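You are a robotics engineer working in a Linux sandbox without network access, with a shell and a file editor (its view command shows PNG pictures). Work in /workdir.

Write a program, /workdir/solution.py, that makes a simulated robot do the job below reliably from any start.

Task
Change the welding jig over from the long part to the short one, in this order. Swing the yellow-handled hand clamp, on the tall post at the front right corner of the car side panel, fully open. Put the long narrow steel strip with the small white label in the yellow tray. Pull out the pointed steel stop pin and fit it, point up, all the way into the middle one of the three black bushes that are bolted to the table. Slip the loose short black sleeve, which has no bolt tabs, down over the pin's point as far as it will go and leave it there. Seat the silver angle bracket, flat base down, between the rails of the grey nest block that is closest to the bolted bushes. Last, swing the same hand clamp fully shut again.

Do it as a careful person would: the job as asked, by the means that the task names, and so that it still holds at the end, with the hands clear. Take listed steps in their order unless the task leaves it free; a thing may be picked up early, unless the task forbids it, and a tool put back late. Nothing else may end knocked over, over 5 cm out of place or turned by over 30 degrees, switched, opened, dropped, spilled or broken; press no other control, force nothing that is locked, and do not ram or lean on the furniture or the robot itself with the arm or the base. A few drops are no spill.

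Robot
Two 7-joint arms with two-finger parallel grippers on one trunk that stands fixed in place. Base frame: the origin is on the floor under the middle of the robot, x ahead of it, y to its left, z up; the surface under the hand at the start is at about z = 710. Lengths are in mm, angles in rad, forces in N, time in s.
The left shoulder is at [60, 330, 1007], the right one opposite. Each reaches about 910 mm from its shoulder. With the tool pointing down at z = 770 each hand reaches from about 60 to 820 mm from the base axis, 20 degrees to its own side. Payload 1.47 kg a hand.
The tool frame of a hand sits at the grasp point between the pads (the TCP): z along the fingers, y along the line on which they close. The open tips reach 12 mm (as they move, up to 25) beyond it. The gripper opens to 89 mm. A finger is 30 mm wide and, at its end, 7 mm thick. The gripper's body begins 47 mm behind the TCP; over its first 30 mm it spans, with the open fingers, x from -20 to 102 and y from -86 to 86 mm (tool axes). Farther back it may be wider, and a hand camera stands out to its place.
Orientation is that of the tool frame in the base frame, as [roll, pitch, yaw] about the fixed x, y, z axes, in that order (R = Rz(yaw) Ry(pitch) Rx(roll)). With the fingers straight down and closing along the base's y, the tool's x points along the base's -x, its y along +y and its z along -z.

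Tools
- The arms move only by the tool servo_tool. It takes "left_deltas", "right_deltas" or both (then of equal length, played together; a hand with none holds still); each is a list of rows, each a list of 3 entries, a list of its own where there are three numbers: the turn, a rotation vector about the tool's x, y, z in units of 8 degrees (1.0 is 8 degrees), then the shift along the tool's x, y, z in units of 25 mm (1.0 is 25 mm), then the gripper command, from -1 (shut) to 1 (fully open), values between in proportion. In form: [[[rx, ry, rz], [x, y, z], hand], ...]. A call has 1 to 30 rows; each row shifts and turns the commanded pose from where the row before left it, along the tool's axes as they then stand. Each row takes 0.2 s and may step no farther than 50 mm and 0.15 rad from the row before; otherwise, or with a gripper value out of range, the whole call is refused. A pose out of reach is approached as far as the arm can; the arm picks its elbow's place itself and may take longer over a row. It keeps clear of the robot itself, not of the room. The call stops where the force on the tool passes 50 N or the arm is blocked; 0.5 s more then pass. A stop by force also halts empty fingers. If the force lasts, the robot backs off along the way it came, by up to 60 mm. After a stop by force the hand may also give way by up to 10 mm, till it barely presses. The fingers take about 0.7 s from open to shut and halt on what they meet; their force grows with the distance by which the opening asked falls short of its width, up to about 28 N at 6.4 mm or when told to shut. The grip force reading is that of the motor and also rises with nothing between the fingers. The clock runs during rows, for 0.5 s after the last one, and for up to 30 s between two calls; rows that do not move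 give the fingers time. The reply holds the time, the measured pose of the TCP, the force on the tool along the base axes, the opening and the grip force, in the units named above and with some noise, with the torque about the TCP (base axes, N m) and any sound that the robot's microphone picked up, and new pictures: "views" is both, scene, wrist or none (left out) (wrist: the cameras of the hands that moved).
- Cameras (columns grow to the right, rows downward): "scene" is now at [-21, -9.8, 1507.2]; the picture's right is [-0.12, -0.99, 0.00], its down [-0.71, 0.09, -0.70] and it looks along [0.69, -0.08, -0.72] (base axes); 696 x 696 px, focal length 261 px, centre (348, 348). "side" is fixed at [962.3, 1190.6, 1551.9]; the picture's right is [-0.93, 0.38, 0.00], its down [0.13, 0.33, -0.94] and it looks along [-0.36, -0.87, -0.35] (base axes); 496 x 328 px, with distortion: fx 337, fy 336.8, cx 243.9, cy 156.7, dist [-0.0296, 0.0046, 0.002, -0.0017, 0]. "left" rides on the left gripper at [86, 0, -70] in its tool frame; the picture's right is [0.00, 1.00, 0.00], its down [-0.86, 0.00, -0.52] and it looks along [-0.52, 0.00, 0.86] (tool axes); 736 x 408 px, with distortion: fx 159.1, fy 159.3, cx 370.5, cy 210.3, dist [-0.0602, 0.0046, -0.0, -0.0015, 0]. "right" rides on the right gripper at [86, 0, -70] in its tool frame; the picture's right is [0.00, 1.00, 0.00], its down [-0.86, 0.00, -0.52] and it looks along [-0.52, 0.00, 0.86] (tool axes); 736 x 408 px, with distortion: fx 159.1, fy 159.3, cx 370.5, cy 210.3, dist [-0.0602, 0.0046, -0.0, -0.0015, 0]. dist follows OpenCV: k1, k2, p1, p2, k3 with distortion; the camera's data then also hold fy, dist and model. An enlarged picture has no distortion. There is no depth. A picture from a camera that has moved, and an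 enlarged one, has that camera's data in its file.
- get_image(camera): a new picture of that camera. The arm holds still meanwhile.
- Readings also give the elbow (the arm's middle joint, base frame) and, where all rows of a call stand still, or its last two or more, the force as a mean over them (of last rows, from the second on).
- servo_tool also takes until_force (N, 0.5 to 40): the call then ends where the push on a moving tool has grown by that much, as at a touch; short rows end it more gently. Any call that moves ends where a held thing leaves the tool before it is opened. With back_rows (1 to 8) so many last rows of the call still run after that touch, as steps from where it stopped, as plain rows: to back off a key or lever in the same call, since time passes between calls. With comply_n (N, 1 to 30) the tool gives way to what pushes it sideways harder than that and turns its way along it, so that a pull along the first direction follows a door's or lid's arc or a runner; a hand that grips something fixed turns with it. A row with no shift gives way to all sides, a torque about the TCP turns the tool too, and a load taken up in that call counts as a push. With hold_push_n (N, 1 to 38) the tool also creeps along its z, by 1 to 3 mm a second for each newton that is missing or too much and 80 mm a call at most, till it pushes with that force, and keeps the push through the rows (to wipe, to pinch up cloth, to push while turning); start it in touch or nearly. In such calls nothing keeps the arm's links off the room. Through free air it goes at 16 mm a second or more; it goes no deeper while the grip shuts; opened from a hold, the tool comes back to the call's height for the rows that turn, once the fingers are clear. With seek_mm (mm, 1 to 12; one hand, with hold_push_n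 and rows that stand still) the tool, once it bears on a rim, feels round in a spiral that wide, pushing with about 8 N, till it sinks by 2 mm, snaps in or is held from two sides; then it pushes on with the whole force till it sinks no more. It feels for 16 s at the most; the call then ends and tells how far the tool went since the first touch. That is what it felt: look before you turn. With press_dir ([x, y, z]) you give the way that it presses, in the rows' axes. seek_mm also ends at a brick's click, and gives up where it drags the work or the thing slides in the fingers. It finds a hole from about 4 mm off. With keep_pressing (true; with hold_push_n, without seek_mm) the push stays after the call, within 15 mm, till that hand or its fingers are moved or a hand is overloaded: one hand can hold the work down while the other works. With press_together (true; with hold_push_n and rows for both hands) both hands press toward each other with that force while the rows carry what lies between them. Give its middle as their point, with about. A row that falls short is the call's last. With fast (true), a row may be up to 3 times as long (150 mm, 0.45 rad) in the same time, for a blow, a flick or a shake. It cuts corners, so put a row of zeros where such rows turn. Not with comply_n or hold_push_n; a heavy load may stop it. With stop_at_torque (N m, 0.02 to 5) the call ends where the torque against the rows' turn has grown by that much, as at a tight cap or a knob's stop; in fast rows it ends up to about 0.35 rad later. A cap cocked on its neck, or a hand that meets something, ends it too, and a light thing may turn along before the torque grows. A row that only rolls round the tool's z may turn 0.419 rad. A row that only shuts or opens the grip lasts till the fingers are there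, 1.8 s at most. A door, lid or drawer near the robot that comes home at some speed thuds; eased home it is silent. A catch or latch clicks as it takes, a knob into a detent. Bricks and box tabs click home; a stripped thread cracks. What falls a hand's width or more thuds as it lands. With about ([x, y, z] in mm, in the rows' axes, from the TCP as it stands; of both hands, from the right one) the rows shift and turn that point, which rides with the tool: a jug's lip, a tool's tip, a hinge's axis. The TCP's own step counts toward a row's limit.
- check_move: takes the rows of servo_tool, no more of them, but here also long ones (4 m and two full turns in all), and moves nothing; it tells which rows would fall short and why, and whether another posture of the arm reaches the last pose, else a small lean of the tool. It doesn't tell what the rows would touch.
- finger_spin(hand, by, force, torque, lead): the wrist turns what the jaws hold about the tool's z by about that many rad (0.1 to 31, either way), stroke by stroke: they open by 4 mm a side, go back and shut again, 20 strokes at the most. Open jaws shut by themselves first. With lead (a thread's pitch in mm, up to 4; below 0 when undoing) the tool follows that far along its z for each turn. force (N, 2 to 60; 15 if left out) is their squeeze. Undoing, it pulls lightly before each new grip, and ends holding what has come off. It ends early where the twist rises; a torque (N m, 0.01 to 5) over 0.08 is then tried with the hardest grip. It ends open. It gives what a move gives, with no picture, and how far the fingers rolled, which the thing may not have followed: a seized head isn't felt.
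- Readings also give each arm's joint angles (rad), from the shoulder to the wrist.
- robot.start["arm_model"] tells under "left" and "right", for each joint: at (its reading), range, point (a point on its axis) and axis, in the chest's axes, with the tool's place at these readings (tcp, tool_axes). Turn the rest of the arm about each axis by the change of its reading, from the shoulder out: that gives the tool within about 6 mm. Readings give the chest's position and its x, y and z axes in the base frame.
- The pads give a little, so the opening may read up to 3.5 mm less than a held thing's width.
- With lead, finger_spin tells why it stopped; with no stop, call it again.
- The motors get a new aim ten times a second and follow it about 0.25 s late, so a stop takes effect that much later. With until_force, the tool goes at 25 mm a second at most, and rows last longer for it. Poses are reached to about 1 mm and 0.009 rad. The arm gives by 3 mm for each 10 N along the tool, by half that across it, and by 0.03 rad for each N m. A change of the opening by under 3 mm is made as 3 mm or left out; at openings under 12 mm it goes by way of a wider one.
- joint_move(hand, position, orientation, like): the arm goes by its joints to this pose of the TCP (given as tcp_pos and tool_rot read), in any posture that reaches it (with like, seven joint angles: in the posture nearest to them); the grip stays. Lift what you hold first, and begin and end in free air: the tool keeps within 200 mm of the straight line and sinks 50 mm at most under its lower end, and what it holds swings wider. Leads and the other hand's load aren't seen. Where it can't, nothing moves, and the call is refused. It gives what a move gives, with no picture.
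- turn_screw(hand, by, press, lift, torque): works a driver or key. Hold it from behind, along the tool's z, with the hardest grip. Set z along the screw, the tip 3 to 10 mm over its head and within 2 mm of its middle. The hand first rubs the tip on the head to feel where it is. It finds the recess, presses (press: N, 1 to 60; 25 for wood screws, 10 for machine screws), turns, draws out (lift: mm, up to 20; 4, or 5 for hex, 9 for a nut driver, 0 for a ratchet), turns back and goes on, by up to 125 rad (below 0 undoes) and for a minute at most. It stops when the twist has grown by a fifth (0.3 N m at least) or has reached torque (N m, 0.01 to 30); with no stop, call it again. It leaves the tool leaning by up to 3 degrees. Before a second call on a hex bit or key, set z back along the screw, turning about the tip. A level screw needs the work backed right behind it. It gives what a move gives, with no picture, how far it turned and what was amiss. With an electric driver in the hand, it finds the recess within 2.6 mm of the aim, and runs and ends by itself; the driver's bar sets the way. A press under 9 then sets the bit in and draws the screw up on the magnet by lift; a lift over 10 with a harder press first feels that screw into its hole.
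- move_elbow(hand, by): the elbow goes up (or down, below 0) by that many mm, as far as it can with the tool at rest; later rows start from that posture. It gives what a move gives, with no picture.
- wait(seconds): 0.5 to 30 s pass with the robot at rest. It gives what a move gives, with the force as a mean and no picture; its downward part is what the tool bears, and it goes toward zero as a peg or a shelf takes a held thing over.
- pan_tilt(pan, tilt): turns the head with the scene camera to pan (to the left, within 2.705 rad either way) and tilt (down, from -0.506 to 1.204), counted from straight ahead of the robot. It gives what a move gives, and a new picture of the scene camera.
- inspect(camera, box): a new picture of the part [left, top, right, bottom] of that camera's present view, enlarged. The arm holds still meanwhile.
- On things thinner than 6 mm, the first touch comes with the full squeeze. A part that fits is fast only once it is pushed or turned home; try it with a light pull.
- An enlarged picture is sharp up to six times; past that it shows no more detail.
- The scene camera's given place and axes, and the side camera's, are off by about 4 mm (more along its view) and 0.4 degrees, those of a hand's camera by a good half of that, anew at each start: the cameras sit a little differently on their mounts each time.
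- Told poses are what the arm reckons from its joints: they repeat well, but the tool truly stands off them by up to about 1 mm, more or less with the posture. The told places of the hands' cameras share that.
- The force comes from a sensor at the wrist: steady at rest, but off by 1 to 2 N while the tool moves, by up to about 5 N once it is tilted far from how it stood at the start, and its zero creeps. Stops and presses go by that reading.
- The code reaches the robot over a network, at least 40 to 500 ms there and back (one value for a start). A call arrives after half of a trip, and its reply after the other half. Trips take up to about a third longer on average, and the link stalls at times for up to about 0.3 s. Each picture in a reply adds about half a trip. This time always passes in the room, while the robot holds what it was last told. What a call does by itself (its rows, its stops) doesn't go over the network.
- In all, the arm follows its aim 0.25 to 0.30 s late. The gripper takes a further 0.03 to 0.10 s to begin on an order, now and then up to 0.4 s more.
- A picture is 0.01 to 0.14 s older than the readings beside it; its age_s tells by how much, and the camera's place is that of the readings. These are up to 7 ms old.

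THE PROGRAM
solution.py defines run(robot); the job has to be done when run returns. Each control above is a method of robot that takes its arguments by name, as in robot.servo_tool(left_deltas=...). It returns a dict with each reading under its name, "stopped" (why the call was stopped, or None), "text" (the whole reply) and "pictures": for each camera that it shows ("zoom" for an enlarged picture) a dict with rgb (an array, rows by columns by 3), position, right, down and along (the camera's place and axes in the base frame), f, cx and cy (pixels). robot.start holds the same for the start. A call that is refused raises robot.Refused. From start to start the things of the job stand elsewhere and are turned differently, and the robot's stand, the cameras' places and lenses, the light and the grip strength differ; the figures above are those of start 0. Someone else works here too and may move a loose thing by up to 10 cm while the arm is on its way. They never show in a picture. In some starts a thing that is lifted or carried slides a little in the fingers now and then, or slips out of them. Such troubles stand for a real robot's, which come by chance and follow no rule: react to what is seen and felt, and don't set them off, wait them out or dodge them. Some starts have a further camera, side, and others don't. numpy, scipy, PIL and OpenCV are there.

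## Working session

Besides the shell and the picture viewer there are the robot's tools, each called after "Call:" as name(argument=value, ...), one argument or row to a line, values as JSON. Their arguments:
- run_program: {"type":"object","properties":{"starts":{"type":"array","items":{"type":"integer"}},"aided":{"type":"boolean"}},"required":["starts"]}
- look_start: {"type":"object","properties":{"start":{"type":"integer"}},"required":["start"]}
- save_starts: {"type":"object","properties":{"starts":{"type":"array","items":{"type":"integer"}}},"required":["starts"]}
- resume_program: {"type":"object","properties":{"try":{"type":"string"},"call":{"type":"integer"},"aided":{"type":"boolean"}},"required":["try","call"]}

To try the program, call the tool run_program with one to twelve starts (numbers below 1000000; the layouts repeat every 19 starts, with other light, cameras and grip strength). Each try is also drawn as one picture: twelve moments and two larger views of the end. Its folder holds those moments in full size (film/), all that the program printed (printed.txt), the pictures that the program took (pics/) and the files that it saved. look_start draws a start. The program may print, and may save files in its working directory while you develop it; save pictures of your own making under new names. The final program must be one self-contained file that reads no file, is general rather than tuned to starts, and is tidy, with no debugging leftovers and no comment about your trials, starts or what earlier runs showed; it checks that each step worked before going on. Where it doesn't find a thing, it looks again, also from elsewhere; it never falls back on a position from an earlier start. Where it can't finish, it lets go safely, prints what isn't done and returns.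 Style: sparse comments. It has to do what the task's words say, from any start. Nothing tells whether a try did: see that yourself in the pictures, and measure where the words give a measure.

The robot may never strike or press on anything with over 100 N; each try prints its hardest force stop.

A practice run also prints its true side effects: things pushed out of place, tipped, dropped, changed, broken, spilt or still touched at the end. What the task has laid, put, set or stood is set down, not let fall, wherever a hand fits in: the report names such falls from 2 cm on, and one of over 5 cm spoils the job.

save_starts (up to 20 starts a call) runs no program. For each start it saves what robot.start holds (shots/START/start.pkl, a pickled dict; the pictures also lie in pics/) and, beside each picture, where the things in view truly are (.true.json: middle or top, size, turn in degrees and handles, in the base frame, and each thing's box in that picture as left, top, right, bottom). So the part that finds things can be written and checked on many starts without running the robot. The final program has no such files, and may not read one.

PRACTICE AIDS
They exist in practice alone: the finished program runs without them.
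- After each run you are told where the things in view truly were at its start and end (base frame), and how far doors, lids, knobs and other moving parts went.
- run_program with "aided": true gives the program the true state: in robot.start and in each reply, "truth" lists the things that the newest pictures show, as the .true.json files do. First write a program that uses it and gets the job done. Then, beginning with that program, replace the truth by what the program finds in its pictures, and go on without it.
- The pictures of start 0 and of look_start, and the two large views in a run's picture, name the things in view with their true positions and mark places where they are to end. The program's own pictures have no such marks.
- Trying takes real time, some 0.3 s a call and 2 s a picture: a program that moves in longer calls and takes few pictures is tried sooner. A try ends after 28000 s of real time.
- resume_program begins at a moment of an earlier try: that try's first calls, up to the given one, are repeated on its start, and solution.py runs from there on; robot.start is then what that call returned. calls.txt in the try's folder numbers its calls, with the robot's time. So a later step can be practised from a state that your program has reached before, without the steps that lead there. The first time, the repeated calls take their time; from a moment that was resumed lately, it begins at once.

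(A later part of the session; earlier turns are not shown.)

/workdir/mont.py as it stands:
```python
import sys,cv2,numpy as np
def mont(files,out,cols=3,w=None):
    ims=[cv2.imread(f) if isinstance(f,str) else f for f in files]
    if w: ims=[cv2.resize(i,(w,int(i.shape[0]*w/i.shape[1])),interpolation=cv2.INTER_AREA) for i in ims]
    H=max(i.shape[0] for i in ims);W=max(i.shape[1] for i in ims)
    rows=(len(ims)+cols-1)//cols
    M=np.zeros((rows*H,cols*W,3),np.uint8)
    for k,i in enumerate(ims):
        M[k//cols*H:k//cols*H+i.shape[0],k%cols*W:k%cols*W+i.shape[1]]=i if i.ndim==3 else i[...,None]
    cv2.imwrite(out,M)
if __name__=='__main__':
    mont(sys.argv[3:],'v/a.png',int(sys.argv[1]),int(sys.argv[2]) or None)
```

View /workdir/v/a.png

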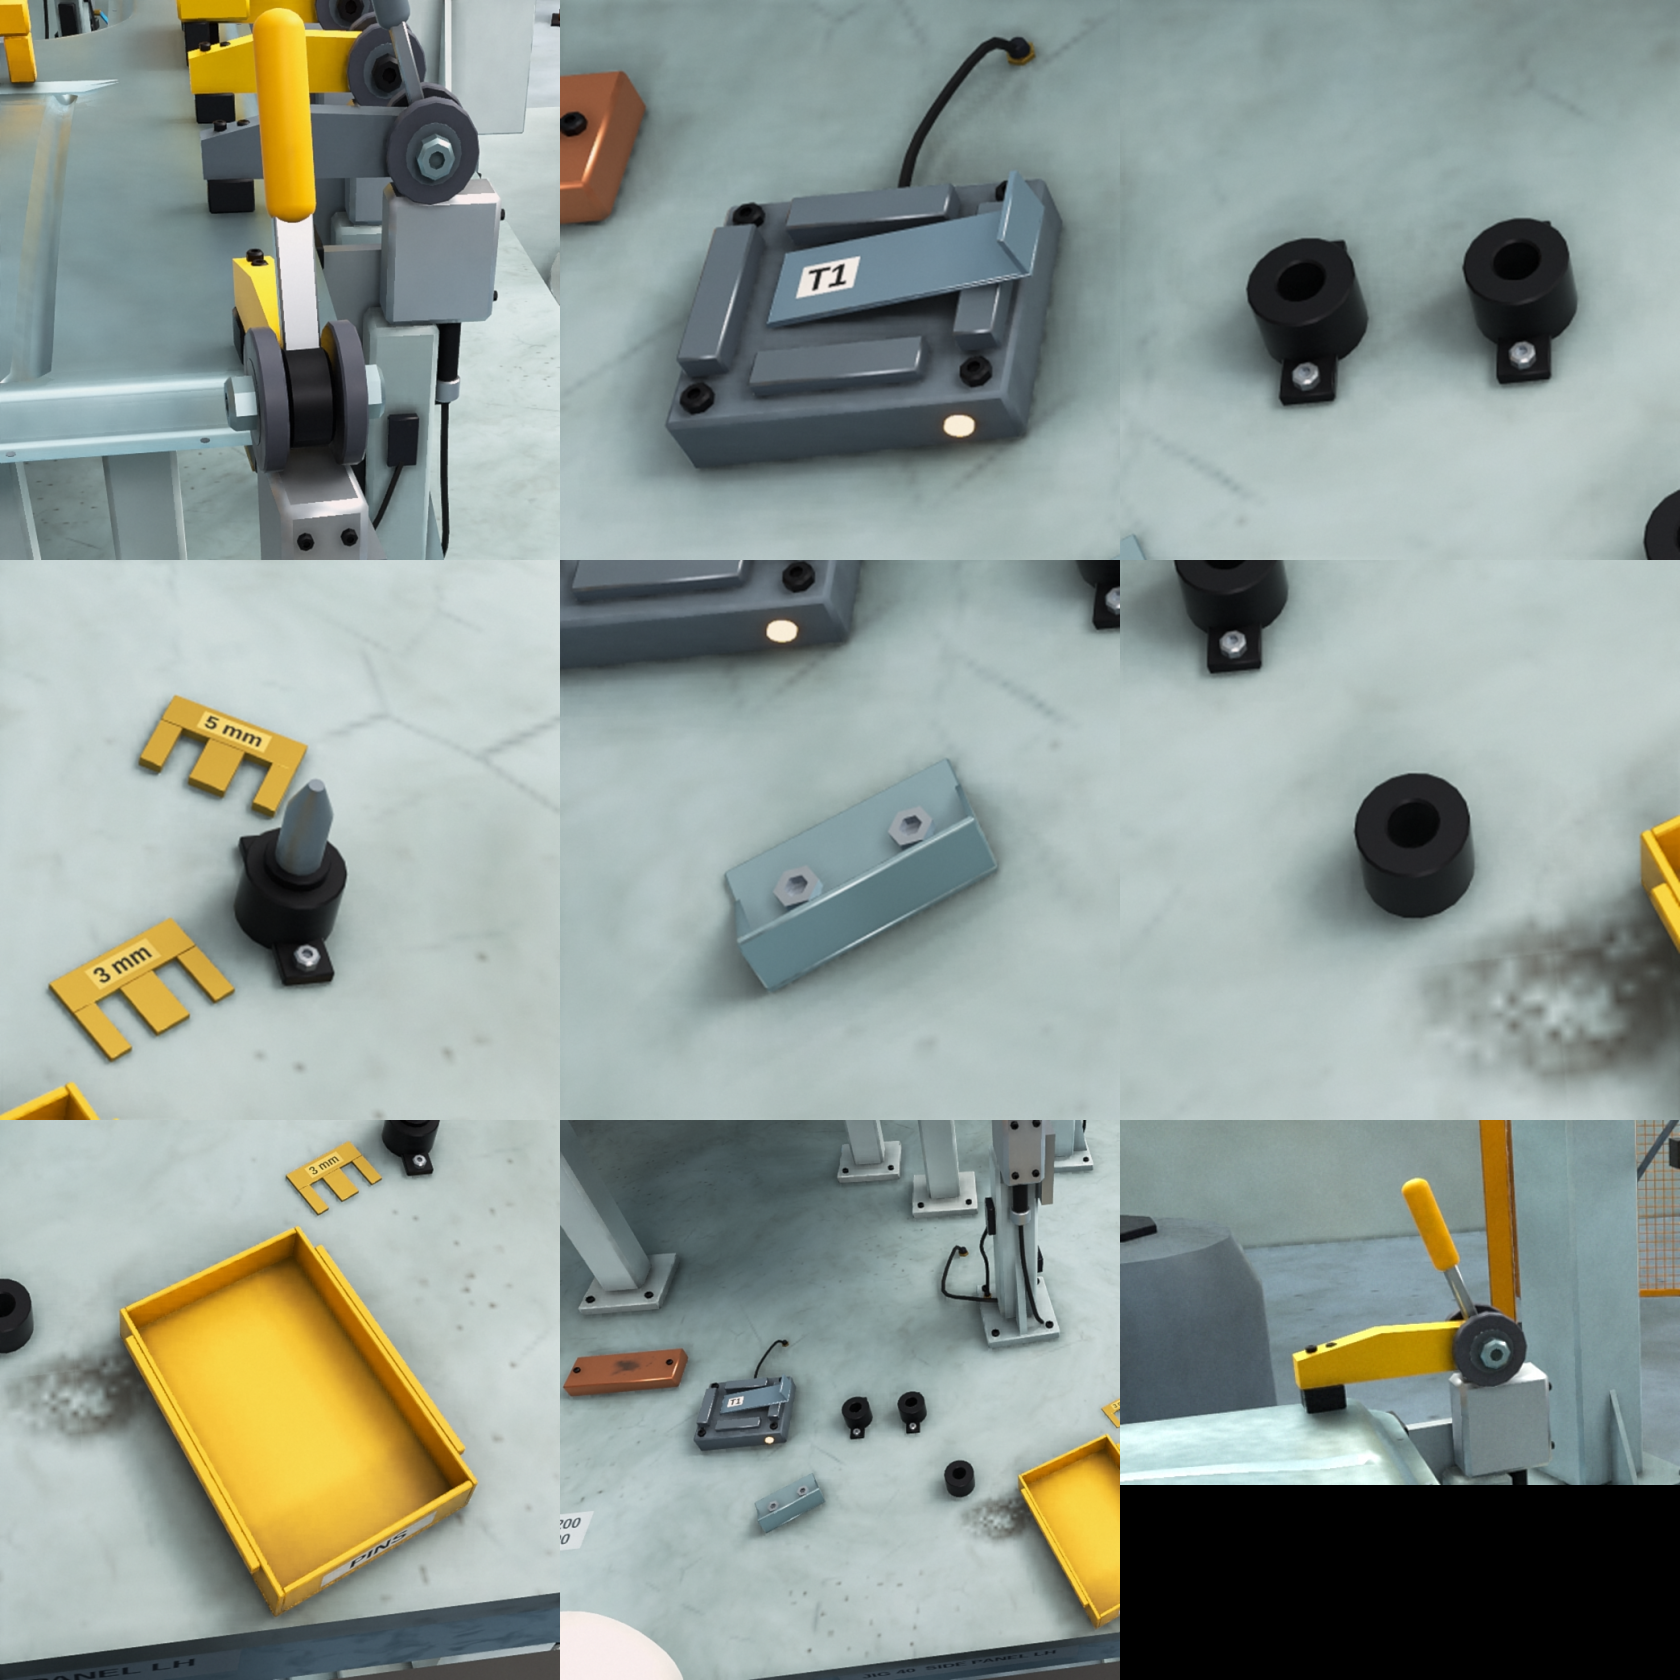

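```bash
cd /workdir; cat > dev.py <<'EOF'
import numpy as np, pickle, json, glob, cv2
from scipy.spatial.transform import Rotation as Rot
from scipy.optimize import least_squares
np.set_printoptions(precision=2, suppress=True, linewidth=160)
def rv(v): return Rot.from_rotvec(v).as_matrix()
def unit(v): v=np.asarray(v,float); return v/np.linalg.norm(v)
def rz(a): return rv([0,0,a])
DOWN=np.diag([-1.,1,-1])
def tool(yaw,lean=0.):
    # lean>0: fingers point outward along heading yaw
    return rz(yaw)@rv([0,-lean,0])@DOWN
class Kin:
    def __init__(s,start,h):
        m=start['arm_model'][h]; s.at=np.array(m['at']); s.rng=np.array(m['range'])
        c=np.array(start['chest position'])
        s.pt=np.array(m['point'])+c; s.ax=np.array([unit(a) for a in m['axis']]); s.tcp=np.array(m['tcp'])+c; s.R=np.array(m['tool_axes']).T
    def fk(s,q):
        R=np.eye(3);t=np.zeros(3);P=[];A=[]
        for i in range(7):
            p=R@s.pt[i]+t;a=R@s.ax[i];P.append(p);A.append(a)
            Q=rv(a*(q[i]-s.at[i]));R=Q@R;t=Q@(t-p)+p
        return R@s.tcp+t,R@s.R,np.array(P),np.array(A)
    def ik(s,p,R,q0,it=100):
        q=np.array(q0,float)
        for k in range(it):
            x,Q,P,A=s.fk(q)
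            e=np.r_[p-x,300*Rot.from_matrix(R@Q.T).as_rotvec()]
            if np.linalg.norm(e)<.2: break
            J=np.vstack([np.cross(A,x-P).T,300*A.T])
            dq=J.T@np.linalg.solve(J@J.T+100*np.eye(6),e)
            dq*=min(1,.3/np.abs(dq).max())
            q=np.clip(q+dq,s.rng[:,0]+.03,s.rng[:,1]-.03)
        return q,np.linalg.norm(e)
def load(s): return pickle.load(open(f'/workdir/shots/{s}/start.pkl','rb'))
def truth(s):
    d={}
    for f in glob.glob(f'/workdir/shots/{s%19}/pics/*.true.json'):
        for t in json.load(open(f))['things']: d[t['name']]=t
    return d
def loadpic(f):
    d=json.load(open(f.replace('.png','.json')))
    d={k:(np.array(v,float) if isinstance(v,list) else v) for k,v in d.items()}
    d['rgb']=cv2.imread(f)[...,::-1].copy(); return d
class Arm:
    def __init__(s,robot,h):
        s.r=robot;s.h=h;s.g=1.;s.upd(robot.start)
    def upd(s,o):
        s.o=o;h=s.h
        s.p=np.array(o[h+'_tcp_pos'],float);s.R=Rot.from_euler('xyz',o[h+'_tool_rot']).as_matrix()
        s.f=np.array(o[h+'_wrist_force']);s.t=np.array(o[h+'_ft_torque']);s.open=o[h+'_opening'];s.q=np.array(o[h+'_joint angles'])
    def rows(s,wps,step=40,turn=.12):
        p,R=s.p,s.R;out=[]
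        for P,Q in wps:
            P=np.array(P,float);Q=R if Q is None else Q
            w=Rot.from_matrix(R.T@Q).as_rotvec()
            n=int(max(1,np.ceil(max(np.linalg.norm(P-p)/step,np.linalg.norm(w)/turn))))
            d=(P-p)/n
            for k in range(n):
                out.append([list(w/n/np.radians(8)),list(R.T@d/25),s.g]);R=R@rv(w/n)
            p=P
        return out
    def play(s,rows,**kw):
        for i in range(0,len(rows),30):
            o=s.r.servo_tool(**{s.h+'_deltas':rows[i:i+30]},**kw);s.upd(o)
            if o['stopped']: break
        return o
    def go(s,p,R=None,step=40,turn=.12,**kw):
        o=s.play(s.rows([(p,R)],step,turn),**kw)
        s.log('go',np.array(p)-s.p,None if R is None else np.degrees(Rot.from_matrix(R@s.R.T).as_rotvec()));return o
    def grip(s,g,**kw):
        s.g=g;o=s.play([[[0,0,0],[0,0,0],g]],**kw);s.log('grip',g);return o
    def log(s,*a):
        print(f"{s.o['t']:.1f}",s.h[0],*a,'p',s.p,'f',s.f,'tq',s.t,'o',s.open,s.o[s.h+'_grip_force'],s.o['stopped'] or '',[l for l in s.o['text'].split('\n') if 'sound' in l or 'hear' in l] or '')
EOF
python3 -c "
from dev import *
st=load(0);K=Kin(st,'right')
for off in [(0,0),(100,0),(0,50),(50,-50)]:
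  piv=np.array([701.,-75,1175])+[*off,0]
  ax=unit([.09,-1,0]);h0=unit([46,4,135])
  for r in (120,160):
    print('off',off,'r',r)
    for ang in (0,25,50,75):
      h=rv(ax*np.radians(ang))@h0; p=piv+r*h
      s=''
      for yaw in (5,20):
        ok=[]
        for lean in range(30,170,10):
          q,e=K.ik(p,tool(np.radians(yaw),np.radians(lean)),[-.3,.3,0,1.2,0,-.3,0])
          if e<1: ok.append(lean)
        s+=f' yaw{yaw}: {ok[:1]+ok[-1:]}'
      print('  ',ang,p,s)
print(K.fk(np.zeros(7)))
print(Kin(st,'left').fk(np.zeros(7)))
"
```

```text
off (0, 0) r 120
   0 [ 739.69  -71.64 1288.54]  yaw5: [60, 140] yaw20: [60, 140]
   25 [ 688.27  -76.26 1294.32]  yaw5: [50, 150] yaw20: [40, 150]
   50 [ 639.24  -80.68 1277.73]  yaw5: [40, 160] yaw20: [40, 160]
   75 [ 601.79  -84.05 1241.9 ]  yaw5: [30, 160] yaw20: [30, 160]
off (0, 0) r 160
   0 [ 752.58  -70.51 1326.39]  yaw5: [80, 130] yaw20: [60, 140]
   25 [ 684.03  -76.68 1334.09]  yaw5: [50, 150] yaw20: [60, 150]
   50 [ 618.66  -82.57 1311.98]  yaw5: [50, 160] yaw20: [30, 160]
   75 [ 568.72  -87.06 1264.2 ]  yaw5: [30, 160] yaw20: [30, 160]
off (100, 0) r 120
   0 [ 839.69  -71.64 1288.54]  yaw5: [80, 120] yaw20: [90, 120]
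   25 [ 788.27  -76.26 1294.32]  yaw5: [80, 130] yaw20: [60, 130]
   50 [ 739.24  -80.68 1277.73]  yaw5: [50, 140] yaw20: [50, 140]
   75 [ 701.79  -84.05 1241.9 ]  yaw5: [40, 150] yaw20: [30, 150]
off (100, 0) r 160
   0 [ 852.58  -70.51 1326.39]  yaw5: [80, 130] yaw20: [90, 120]
   25 [ 784.03  -76.68 1334.09]  yaw5: [80, 130] yaw20: [60, 130]
   50 [ 718.66  -82.57 1311.98]  yaw5: [50, 140] yaw20: [60, 150]
   75 [ 668.72  -87.06 1264.2 ]  yaw5: [40, 150] yaw20: [30, 160]
off (0, 50) r 120
   0 [ 739.69  -21.64 1288.54]  yaw5: [80, 130] yaw20: [60, 140]
   25 [ 688.27  -26.26 1294.32]  yaw5: [60, 140] yaw20: [40, 150]
   50 [ 639.24  -30.68 1277.73]  yaw5: [50, 150] yaw20: [30, 160]
   75 [ 601.79  -34.05 1241.9 ]  yaw5: [40, 160] yaw20: [30, 160]
off (0, 50) r 160
   0 [ 752.58  -20.51 1326.39]  yaw5: [80, 120] yaw20: [90, 130]
   25 [ 684.03  -26.68 1334.09]  yaw5: [80, 140] yaw20: [50, 150]
   50 [ 618.66  -32.57 1311.98]  yaw5: [50, 150] yaw20: [40, 160]
   75 [ 568.72  -37.06 1264.2 ]  yaw5: [40, 160] yaw20: [30, 160]
off (50, -50) r 120
   0 [ 789.69 -121.64 1288.54]  yaw5: [60, 130] yaw20: [50, 130]
   25 [ 738.27 -126.26 1294.32]  yaw5: [50, 140] yaw20: [50, 150]
   50 [ 689.24 -130.68 1277.73]  yaw5: [40, 150] yaw20: [40, 160]
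   75 [ 651.79 -134.05 1241.9 ]  yaw5: [40, 160] yaw20: [30, 160]
off (50, -50) r 160
   0 [ 802.58 -120.51 1326.39]  yaw5: [80, 130] yaw20: [60, 130]
   25 [ 734.03 -126.68 1334.09]  yaw5: [50, 140] yaw20: [50, 150]
   50 [ 668.66 -132.57 1311.98]  yaw5: [40, 160] yaw20: [40, 160]
   75 [ 618.72 -137.06 1264.2 ]  yaw5: [30, 160] yaw20: [30, 160]
(array([ -41.23, -329.73, 1888.91]), array([[-1., -0., -0.],
       [ 0., -1.,  0.],
       [-0.,  0.,  1.]]), array([[  59.9 , -329.8 , 1006.7 ],
       [  59.9 , -329.8 , 1006.7 ],
       [  59.89, -329.86, 1299.72],
       [ 112.37, -329.84, 1299.67],
       [  34.82, -329.75, 1642.14],
       [  34.82, -329.75, 1642.14],
       [ -41.24, -329.78, 1739.11]]), array([[ 0.,  0.,  1.],
       [-0.,  1.,  0.],
       [-0., -0.,  1.],
       [ 0.,  1., -0.],
       [-0.,  0.,  1.],
       [ 0.,  1., -0.],
       [-0.,  0.,  1.]]))
(array([ -40.91,  330.14, 1889.07]), array([[-1.,  0.,  0.],
       [-0., -1., -0.],
       [ 0., -0.,  1.]]), array([[  59.9 ,  330.2 , 1006.7 ],
       [  59.9 ,  330.2 , 1006.7 ],
       [  59.93,  330.16, 1299.69],
       [ 112.42,  330.19, 1299.71],
       [  34.96,  330.19, 1642.23],
       [  34.96,  330.19, 1642.23],
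       [ -40.97,  330.18, 1739.27]]), array([[ 0.,  0., -1.],
       [ 0.,  1.,  0.],
       [-0.,  0., -1.],
       [-0.,  1., -0.],
       [ 0.,  0., -1.],
       [-0.,  1., -0.],
       [-0.,  0., -1.]]))
```

```bash
cd /workdir; cat >> dev.py <<'EOF'
def projd(p,X):
    d=np.asarray(X,float)-p['position'];z=d@p['along'];x=d@p['right']/z;y=d@p['down']/z
    if 'dist' in p:
        k1,k2,p1,p2,k3=p['dist'];r=x*x+y*y;g=1+k1*r+k2*r*r+k3*r**3
        x,y=x*g+2*p1*x*y+p2*(r+2*x*x),y*g+p1*(r+2*y*y)+2*p2*x*y
    return np.stack([p['cx']+p['f']*x,p['cy']+p.get('fy',p['f'])*y],-1)
def handcam(a):
    c=dict(a.r.start['pictures'][a.h]);c['position']=a.p+a.R@[86,0,-70];c['right']=a.R@[0,1,0];c['down']=a.R@[-.857,0,-.515];c['along']=a.R@[-.515,0,.857];return c
def zoom(a,X,k=4):
    u,v=projd(handcam(a),X);w,h=368/k,204/k
    u=np.clip(u,w,736-w);v=np.clip(v,h,408-h)
    o=a.r.inspect(camera=a.h,box=[int(u-w),int(v-h),int(u+w),int(v+h)]);return o['pictures']['zoom']
FLIP=rz(np.pi)
EOF
cat > solution.py <<'EOF'
import sys; sys.path.insert(0,'/workdir')
from dev import *
def run(robot):
    L=Arm(robot,'left');R=Arm(robot,'right')
    D=np.radians
    # left: nest, bracket, sleeve, bushes from several sides
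    for X,yaws in [((550,335,750),(0,90,180,270)),((407,262,728),(297,207,117,27)),((408,35,725),(0,90)),((530,100,740),(0,90,180))]:
        for y in yaws:
            Q=tool(D(y*-1 if 0 else -y))
            if L.p[2]>1000: L.go([400,330,950],Q)
            p=np.array([X[0],X[1],825.])-Q@[-5,0,0]
            # turn the long way round, in quarter turns
            L.go(p,Q,turn=.14)
            print(L.q)
            zoom(L,X,3 if X[1]>200 else 5)
    robot.get_image(camera='left')
    print(L.o['text'])
    L.go([400,330,950],tool(D(-90)))
    R.go([450,-300,950],tool(D(0)))
    for y in (0,90,180):
        R.go([530,-280,840],tool(D(y)));print(R.q)
        zoom(R,(530,-280,755),4)
    R.go([450,-300,1100],tool(D(180)))
    R.go([500,-300,1300],tool(D(40),D(75))@FLIP);print(R.q)
    robot.get_image(camera='right')
    zoom(R,(730,-72,1250),2)
    R.go([620,-85,1320],tool(D(5),D(85))@FLIP);print(R.q)
    robot.get_image(camera='right')
    zoom(R,(730,-72,1270),2)
EOF
```

```text
(no output)
```

Call:
run_program(
  starts=[0],
  aided=true,
)

```text
start 0: the program ran to its end; ended at 66 s after 43 calls; force stops 0; side effects: none; picture: runs/003_start0/film.png
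truly, at the start (base frame, mm): front right hand clamp middle [773.0, -68.0, 1195.0], turned to -0.0 degrees (shut 0.0, open 75.0); test coupon middle [555.0, 323.0, 760.0], turned -90.0 degrees; pin tray middle [324.0, -143.0, 727.0], turned -69.0 degrees; locating pin middle [530.0, -280.0, 750.0], turned -90.0 degrees; middle pin bush top [530.0, 100.0, 710.0], turned -90.0 degrees; spare bush middle [408.0, 35.0, 725.0], turned -128.0 degrees; gusset bracket middle [407.0, 262.0, 728.0], turned 117.0 degrees; right bracket nest top [550.0, 340.0, 740.0], turned -90.0 degrees
truly, at the end (base frame, mm): front right hand clamp middle [773.0, -68.0, 1195.0], turned to -0.0 degrees (shut 0.0, open 75.0); test coupon middle [555.0, 323.0, 760.0], turned -90.0 degrees; pin tray middle [324.0, -143.0, 727.0], turned -69.0 degrees; locating pin middle [530.0, -280.0, 750.0], turned -90.0 degrees; middle pin bush top [530.0, 100.0, 710.0], turned -90.0 degrees; spare bush middle [408.0, 35.0, 725.0], turned -128.0 degrees; gusset bracket middle [407.0, 262.0, 728.0], turned 117.0 degrees; right bracket nest top [550.0, 340.0, 740.0], turned -90.0 degrees; shim middle [500.0, -215.0, 711.0], turned -65.0 degrees; shim middle [610.0, -275.0, 712.0], turned -125.0 degrees
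truly, parts that move: front right hand clamp turns from 0 (shut) to 75 (open) degrees: -0 at the start, -0 to -0 on the way, -0 at the end
.1] [-0.03 -0.11 -0.03] p [525.  100.3 824.9] f [ 0.4  0.6 -0.1] tq [-0.09  0.05  0.  ] o 88.7 0.2  
[-1.67 -0.73  1.98  1.97  0.81  1.    3.06]
42.2 l go [ 0.   0.1 -0.1] [ 0.17  0.03 -0.01] p [530.  104.9 825.1] f [0.2 0.1 0. ] tq [-0.01  0.03  0.  ] o 88.7 0.0  
[-1.87 -0.54  2.24  1.99  0.56  0.87  1.63]
46.0 l go [0.2 0.6 0.1] [0.03 0.23 0.17] p [534.8  99.4 824.9] f [ 0.3  0.2 -0.1] tq [-0.03  0.03  0.  ] o 88.7 0.0  
[-2.11 -0.45  2.52  1.98  0.35  0.82  0.21]
t: 46.0
left_tcp_pos: [534.8, 99.4, 824.9]
left_tool_rot: [3.141, -0.004, -0.003]
left_wrist_force: [0.3, 0.2, -0.1]
left_ft_torque: [-0.03, 0.03, 0.0]
left_opening: 88.7
left_grip_force: 0.0
left_joint angles: [-2.11, -0.45, 2.517, 1.981, 0.354, 0.817, 0.206]
left_elbow: [172.0, 203.0, 1252.1]
right_tcp_pos: [326.9, -329.9, 1229.4]
right_tool_rot: [-3.141, 0.0, 3.141]
right_wrist_force: [-0.3, 0.1, 0.0]
right_ft_torque: [-0.01, -0.05, 0.01]
right_opening: 88.7
right_grip_force: 0.1
right_joint angles: [1.052, -0.7, -0.497, 1.73, -0.349, 2.025, -2.639]
right_elbow: [6.1, -476.0, 1260.9]
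left joints allow a turn about the tool's z of: [3.491, -3.316]
chest position: [-0.1, 0.2, 1006.7]
chest axes: [[1.0, 0.0, 0.0], [0.0, 1.0, 0.0], [0.0, 0.0, 1.0]]
head pan, tilt: [-0.12, 0.798]
50.6 l go [1.2 0.3 0.2] [-0.    0.21 -0.18] p [398.8 329.7 949.8] f [ 0.1  0.6 -0.2] tq [-0.07  0.03  0.  ] o 88.7 0.0  
53.1 r go [ 0.2  0.5 -0.4] [ 0.09 -0.29  0.09] p [ 449.8 -300.5  950.4] f [ 0.   0.4 -0.1] tq [-0.07  0.    0.  ] o 88.7 0.1  
54.8 r go [-1.1 -1.1 -1.3] [-0.21  0.23 -0.09] p [ 531.1 -278.9  841.3] f [-0.1  0.6  0.1] tq [-0.09 -0.03  0.01] o 88.7 0.0  
[ 2.14 -0.45 -1.99  2.18 -0.55  0.85 -2.64]
58.2 r go [ 0.5 -0.3  0.1] [-0.24  0.19 39.09] p [ 529.5 -279.7  839.9] f [ 0.2  0.4 -0.1] tq [-0.06  0.04  0.01] o 88.7 0.0  
[ 2.06 -1.77 -1.26  2.09 -1.6   1.93 -3.06]
59.9 r go [ 0.6 -0.9  0.1] [ -0.27   0.08 129.03] p [ 529.4 -279.1  839.9] f [0.1 0.5 0.2] tq [-0.07  0.02  0.01] o 88.7 0.1  
[ 2.06 -1.76 -1.26  2.09 -1.59  1.93 -3.06]
61.5 r go [-79.4 -20.9 260.1] [ -0.27   0.08 129.03] p [ 529.4 -279.1  839.9] f [0.1 0.4 0.2] tq [-0.06  0.01  0.01] o 88.7 0.0  
62.6 r go [-29.2 -20.  460.3] [-73.3  -73.99 135.64] p [ 529.2 -280.   839.7] f [0.1 0.5 0.1] tq [-0.08  0.01  0.02] o 88.7 0.1  
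[ 2.06 -1.76 -1.26  2.09 -1.59  1.94 -3.06]
64.7 r go [ 91.  194.9 478.1] [-91.09 -47.22 103.38] p [ 529.  -279.9  841.9] f [0.2 0.5 0.2] tq [-0.07  0.02  0.  ] o 88.7 0.1  
[ 2.06 -1.75 -1.26  2.09 -1.6   1.94 -3.05]
```

```bash
cd /workdir; head -12 runs/003_start0/printed.txt | cut -c1-170; ls runs/003_start0/pics/*.png | xargs -n1 basename | tr '\n' ' '; python3 mont.py 2 0 $(ls runs/003_start0/pics/*zoom*.png | head -8)
```

```text
2.4 l go [ 0.7 -0.9  0. ] [-0.02 -0.29 -0.03] p [399.3 330.9 950. ] f [ 0.2 -0.1 -0.1] tq [0.01 0.02 0.  ] o 88.7 0.1  
4.4 l go [-1.5  0.4 -1.6] [-0.26  0.11  0.09] p [546.5 334.6 826.6] f [ 0.4  0.  -0.1] tq [-0.01  0.03  0.  ] o 88.7 0.0  
[-2.08 -0.57  2.    2.12  0.68  0.89  2.66]
8.1 l go [0.7 0.7 0.2] [0.11 0.21 0.1 ] p [549.3 339.3 824.8] f [-0.1  0.  -0.3] tq [ 0.   -0.02  0.  ] o 88.7 0.0  
[-2.33 -0.4   2.28  2.13  0.43  0.78  1.24]
11.9 l go [-0.4 -0.1  0. ] [0.03 0.   0.  ] p [555.4 335.1 825. ] f [ 0.   0.1 -0.2] tq [-0.01 -0.01  0.  ] o 88.7 0.0  
[-2.55 -0.35  2.52  2.12  0.29  0.76 -0.22]
15.7 l go [0.2 0.  0.6] [0.11 0.09 0.01] p [549.8 330.  824.4] f [-0.3  0.3 -0.3] tq [-0.03 -0.05 -0.01] o 88.7 0.1  
[-2.53 -0.33  2.51  2.14  0.29  0.75 -1.78]
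18.0 l go [-0.17  0.64 -1.1 ] [ 0.01  0.02 -0.12] p [404.9 256.9 826.1] f [ 1.2  0.2 -0.4] tq [-0.03  0.13  0.01] o 88.7 0.1  
[-2.37  0.16  2.57  2.65 -0.15  0.63 -1.72]
21.9 l go [-0.54 -0.37  0.7 ] [ 0.   -0.19 -0.07] p [412.  260.1 824.3] f [ 0.   0.  -0.2] tq [0. 0. 0.] o 88.7 0.1  
000_left.png 000_right.png 000_scene.png 000_side.png 003_zoom.png 006_zoom.png 008_zoom.png 011_zoom.png 013_zoom.png 016_zoom.png 018_zoom.png 021_zoom.png 023_zoom.png 026_zoom.png 028_zoom.png 031_zoom.png 033_zoom.png 034_left.png 039_zoom.png 042_zoom.png 044_zoom.png 047_right.png 048_zoom.png 051_right.png 052_zoom.png 
```

View /workdir/v/a.png

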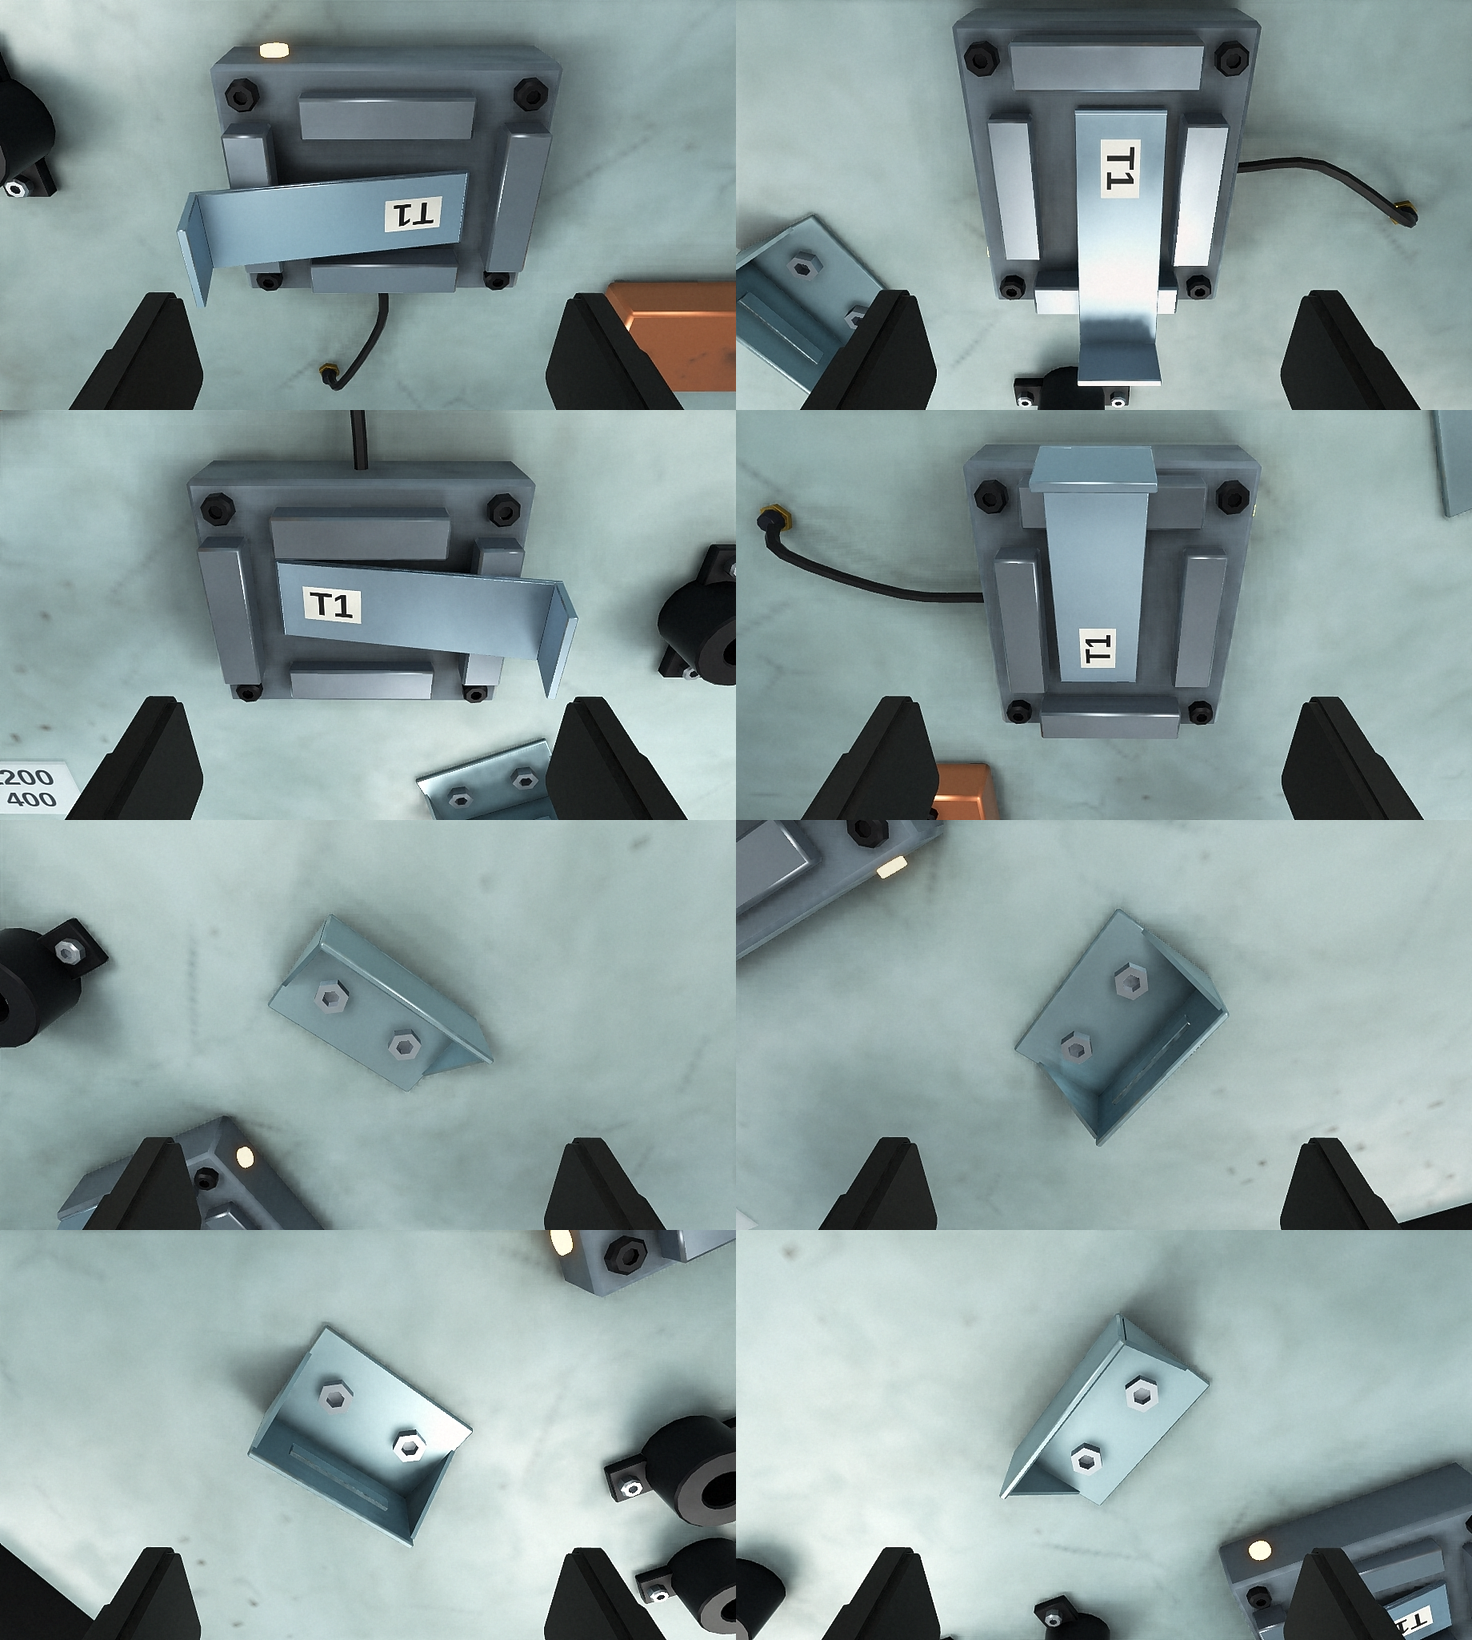

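```bash
cd /workdir; P=runs/003_start0/pics; python3 mont.py 2 0 $P/023_zoom.png $P/028_zoom.png $P/031_zoom.png $P/034_left.png $P/039_zoom.png $P/042_zoom.png; cat $P/023_zoom.json; echo; cat $P/034_left.json
```

```text
{"position": [324.3, 251.2, 896.1], "right": [0.3732, 0.9277, -0.0116], "down": [0.7951, -0.3132, 0.5194], "along": [0.4782, -0.2031, -0.8544], "f": 706.1, "cx": 911.5, "cy": 51.7, "age_s": 0.084}
{"position": [620.3, 99.6, 896.3], "right": [0.0003, -1.0, 0.0008], "down": [-0.8577, 0.0001, 0.5143], "along": [-0.5143, -0.0008, -0.8577], "f": 159.1, "cx": 370.5, "cy": 210.3, "fy": 159.3, "dist": [-0.0602, 0.0046, -0.0, -0.0015, 0], "model": "radial", "age_s": 0.085}
```

View /workdir/v/a.png

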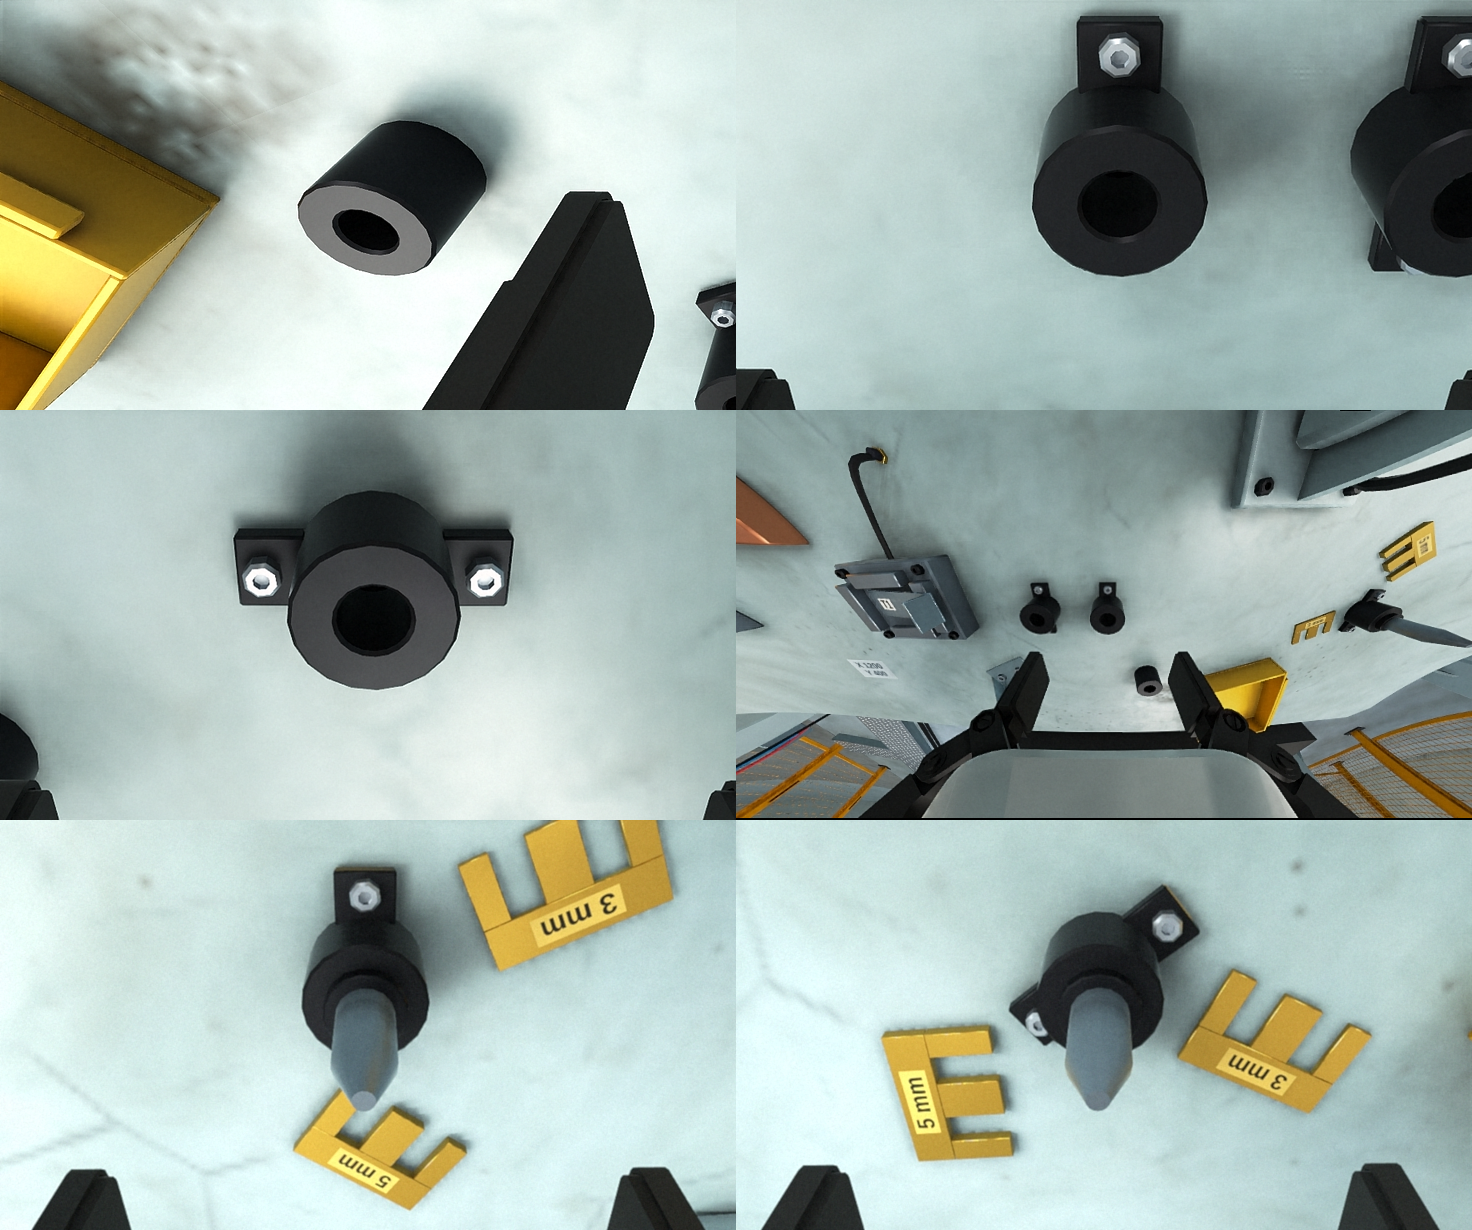

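```bash
cd /workdir; cat >> dev.py <<'EOF'
D=np.radians
BASE=np.diag([1.,-1,-1])
def pose(heading,lean=0.,toward=None):
    t=heading if toward is None else toward
    return rv(lean*np.array([np.sin(t),-np.cos(t),0]))@rz(heading)@BASE
def split(R):
    z=R[:,2];ax=np.cross([0,0,-1.],z);n=np.linalg.norm(ax)
    tilt=ax/n*np.arctan2(n,-z[2]) if n>1e-9 else np.zeros(3)
    Q=rv(-tilt)@R;h=np.arctan2(Q[1,0],Q[0,0])
    return tilt,(h if h>-D(170) else h+2*np.pi)
def _move(s,p,R=None,step=40,turn=.13,**kw):
    R=s.R if R is None else R;p=np.array(p,float)
    t0,h0=split(s.R);t1,h1=split(R)
    n=int(max(1,np.ceil(max(np.linalg.norm(p-s.p)/step,(np.linalg.norm(t1-t0)+abs(h1-h0))/turn))))
    w=[(s.p+(p-s.p)*k,rv(t0+(t1-t0)*k)@rz(h0+(h1-h0)*k)@BASE) for k in np.arange(1,n+1)/n]
    o=s.play(s.rows(w,49,.149),**kw)
    s.log('mv',p-s.p,np.degrees(Rot.from_matrix(R@s.R.T).as_rotvec()));return o
Arm.move=_move
EOF
cat > solution.py <<'EOF'
import sys; sys.path.insert(0,'/workdir')
from dev import *
def run(robot):
    L=Arm(robot,'left');R=Arm(robot,'right')
    R.move([450,-450,800],pose(0))
    for k in range(2):
        R.upd(robot.wait(seconds=1));R.log('wait')
    for k in range(2):
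        R.play([[[0,0,0],[0,0,0],1]]);R.log('zero')
    for k in range(4):
        R.play([[[0,0,0],[.3/25,0,0],1]]);R.log('x+.3')
    for g in (1,.3,0,-.4,-.65,-1):
        R.grip(g)
        if R.p[2]>770: R.move([450,-450,745],pose(0))
        R.move([450,-450,705],pose(0),step=2,until_force=4)
        R.move([450,-450,745],pose(0))
        zoom(R,R.p+R.R@[0,0,10],3)
    R.grip(1)
    R.move([450,-400,1100],pose(0))
    R.move([520,-300,1300],pose(D(45),D(75)));print(R.q)
    robot.get_image(camera='right')
    zoom(R,(730,-72,1250),2)
    piv=np.array([701.,-75,1175]);ax=unit([.09,-1,0]);h0=unit([46,4,135])
    Q=pose(D(5),D(85));g=piv+150*h0
    R.move(g-Q[:,2]*130,Q);print(R.q)
    robot.get_image(camera='right')
    zoom(R,(730,-72,1270),2)
    R.move(g,Q,step=20)
    robot.get_image(camera='right')
    R.grip(-1)
    for a in list(range(5,75,5))+[73,75,77,79]:
        T=rv(ax*D(a))
        o=R.go(piv+T@(g-piv),T@Q,step=10)
        print(a,R.q,R.o['right_elbow'],'tang',R.f@np.cross(ax,T@h0),'rad',R.f@(T@h0))
        if o['stopped'] or np.linalg.norm(R.f)>35: break
    print(o['text'])
    robot.get_image(camera='scene');robot.get_image(camera='right');robot.inspect(camera='side',box=[110,70,260,170])
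    R.grip(1)
    R.go(R.p-R.R[:,2]*70)
    robot.get_image(camera='right');robot.inspect(camera='side',box=[110,70,260,170])
EOF
```

```text
(no output)
```

Call:
run_program(
  starts=[0],
  aided=true,
)

```text
start 0: the program ran to its end; ended at 99 s after 70 calls; force stops 0; side effects: none; picture: runs/004_start0/film.png
truly, at the start (base frame, mm): front right hand clamp middle [773.0, -68.0, 1195.0], turned to -0.0 degrees (shut 0.0, open 75.0); test coupon middle [555.0, 323.0, 760.0], turned -90.0 degrees; pin tray middle [324.0, -143.0, 727.0], turned -69.0 degrees; locating pin middle [530.0, -280.0, 750.0], turned -90.0 degrees; middle pin bush top [530.0, 100.0, 710.0], turned -90.0 degrees; spare bush middle [408.0, 35.0, 725.0], turned -128.0 degrees; gusset bracket middle [407.0, 262.0, 728.0], turned 117.0 degrees; right bracket nest top [550.0, 340.0, 740.0], turned -90.0 degrees
truly, at the end (base frame, mm): front right hand clamp middle [701.0, -75.0, 1250.0], turned to 75.0 degrees (shut 0.0, open 75.0); test coupon middle [555.0, 323.0, 760.0], turned -90.0 degrees; pin tray middle [324.0, -143.0, 727.0], turned -69.0 degrees; locating pin middle [530.0, -280.0, 750.0], turned -90.0 degrees; middle pin bush top [530.0, 100.0, 710.0], turned -90.0 degrees; spare bush middle [408.0, 35.0, 725.0], turned -128.0 degrees; gusset bracket middle [407.0, 262.0, 728.0], turned 117.0 degrees; right bracket nest top [550.0, 340.0, 740.0], turned -90.0 degrees
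truly, parts that move: front right hand clamp turns from 0 (shut) to 75 (open) degrees: -0 at the start, -0 to 75 on the way, 75 at the end
917
86.8 r go [ 0.33 -0.34  0.28] [-0.02 -0.02  0.09] p [ 593.   -84.5 1278.7] f [7.4 3.5 0.8] tq [-0.21 -0.09 -0.14] o 27.3 28.1  
65 [-1.83 -1.37  1.67  1.72  1.14 -1.23  0.51] [186.0, -65.1, 1060.1] tang -5.9029300564981755 rad -4.986565907822736
88.2 r go [ 0.32 -0.21 -0.04] [-0.12 -0.11  0.25] p [ 584.4  -85.4 1269.2] f [4.9 4.3 0.9] tq [-0.2   0.17 -0.58] o 27.3 27.8  
70 [-1.88 -1.41  1.68  1.65  1.23 -1.3   0.48] [198.0, -68.9, 1047.0] tang -4.0059806781871545 rad -3.5378565366461787
89.3 r go [ 0.17 -0.44 -0.08] [-0.13 -0.01  0.08] p [ 579.8  -85.6 1263. ] f [4.9 5.5 0.6] tq [-0.09  0.16 -0.55] o 27.3 27.5  
73 [-1.91 -1.44  1.69  1.6   1.28 -1.34  0.45] [207.0, -73.0, 1040.0] tang -3.6355082092486217 rad -4.006825289031251
90.4 r go [ 0.29 -0.41  0.22] [ 0.15 -0.1  -0.2 ] p [ 576.7  -85.9 1258.4] f [2.8 5.4 0.7] tq [-0.12  0.22 -0.31] o 27.3 28.0  
75 [-1.93 -1.46  1.69  1.58  1.3  -1.37  0.45] [211.8, -76.0, 1035.0] tang -2.405647966567927 rad -2.331786189465096
91.5 r go [-2.14 -0.56 -3.57] [ 0.02 -0.51 -0.03] p [ 576.3  -86.  1257.8] f [11.4  7.9  8.8] tq [-0.11  0.37 -0.46] o 27.3 28.2  
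77 [-1.95 -1.5   1.66  1.53  1.36 -1.36  0.44] [218.0, -77.9, 1023.9] tang -13.84333784955588 rad -5.601292930599064
92.5 r go [-1.02 -0.4  -5.37] [ 0.16 -0.2  -0.08] p [ 572.5  -86.4 1255.1] f [18.6  9.2 19.1] tq [-0.19  0.39 -0.36] o 27.5 27.8  
79 [-1.98 -1.54  1.63  1.49  1.42 -1.37  0.43] [224.1, -81.8, 1014.0] tang -26.201065474480835 rad -7.268722595030743
t: 92.5
left_tcp_pos: [326.9, 330.4, 1228.7]
left_tool_rot: [-3.138, -0.004, 3.14]
left_wrist_force: [0.4, 0.4, -0.3]
left_ft_torque: [-0.05, 0.06, 0.0]
left_opening: 88.7
left_grip_force: 0.1
left_joint angles: [-1.059, -0.702, 0.499, 1.731, 0.353, 2.028, 2.634]
left_elbow: [5.8, 183.0, 1260.1]
right_tcp_pos: [572.5, -86.4, 1255.1]
right_tool_rot: [0.0, -0.283, -3.051]
right_wrist_force: [18.6, 9.2, 19.1]
right_ft_torque: [-0.19, 0.39, -0.36]
right_opening: 27.5
right_grip_force: 27.8
right_joint angles: [-1.977, -1.536, 1.627, 1.492, 1.417, -1.367, 0.428]
right_elbow: [224.1, -81.8, 1014.0]
right joints allow a turn about the tool's z of: [2.618, -3.491]
chest position: [0.5, 0.6, 1007.0]
chest axes: [[1.0, 0.0, -0.0004], [0.0, 1.0, -0.0004], [0.0004, 0.0004, 1.0]]
head pan, tilt: [-0.12, 0.798]
96.4 r grip 1 p [ 572.4  -86.6 1255. ] f [-0.1  0.1  0.4] tq [ 0.02  0.02 -0.01] o 88.7 0.0  
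97.7 r go [3.31 2.99 8.71] None p [ 549.9  -91.4 1179. ] f [-0.2 -0.2  0.2] tq [-0.03  0.04  0.  ] o 88.7 0.1
```

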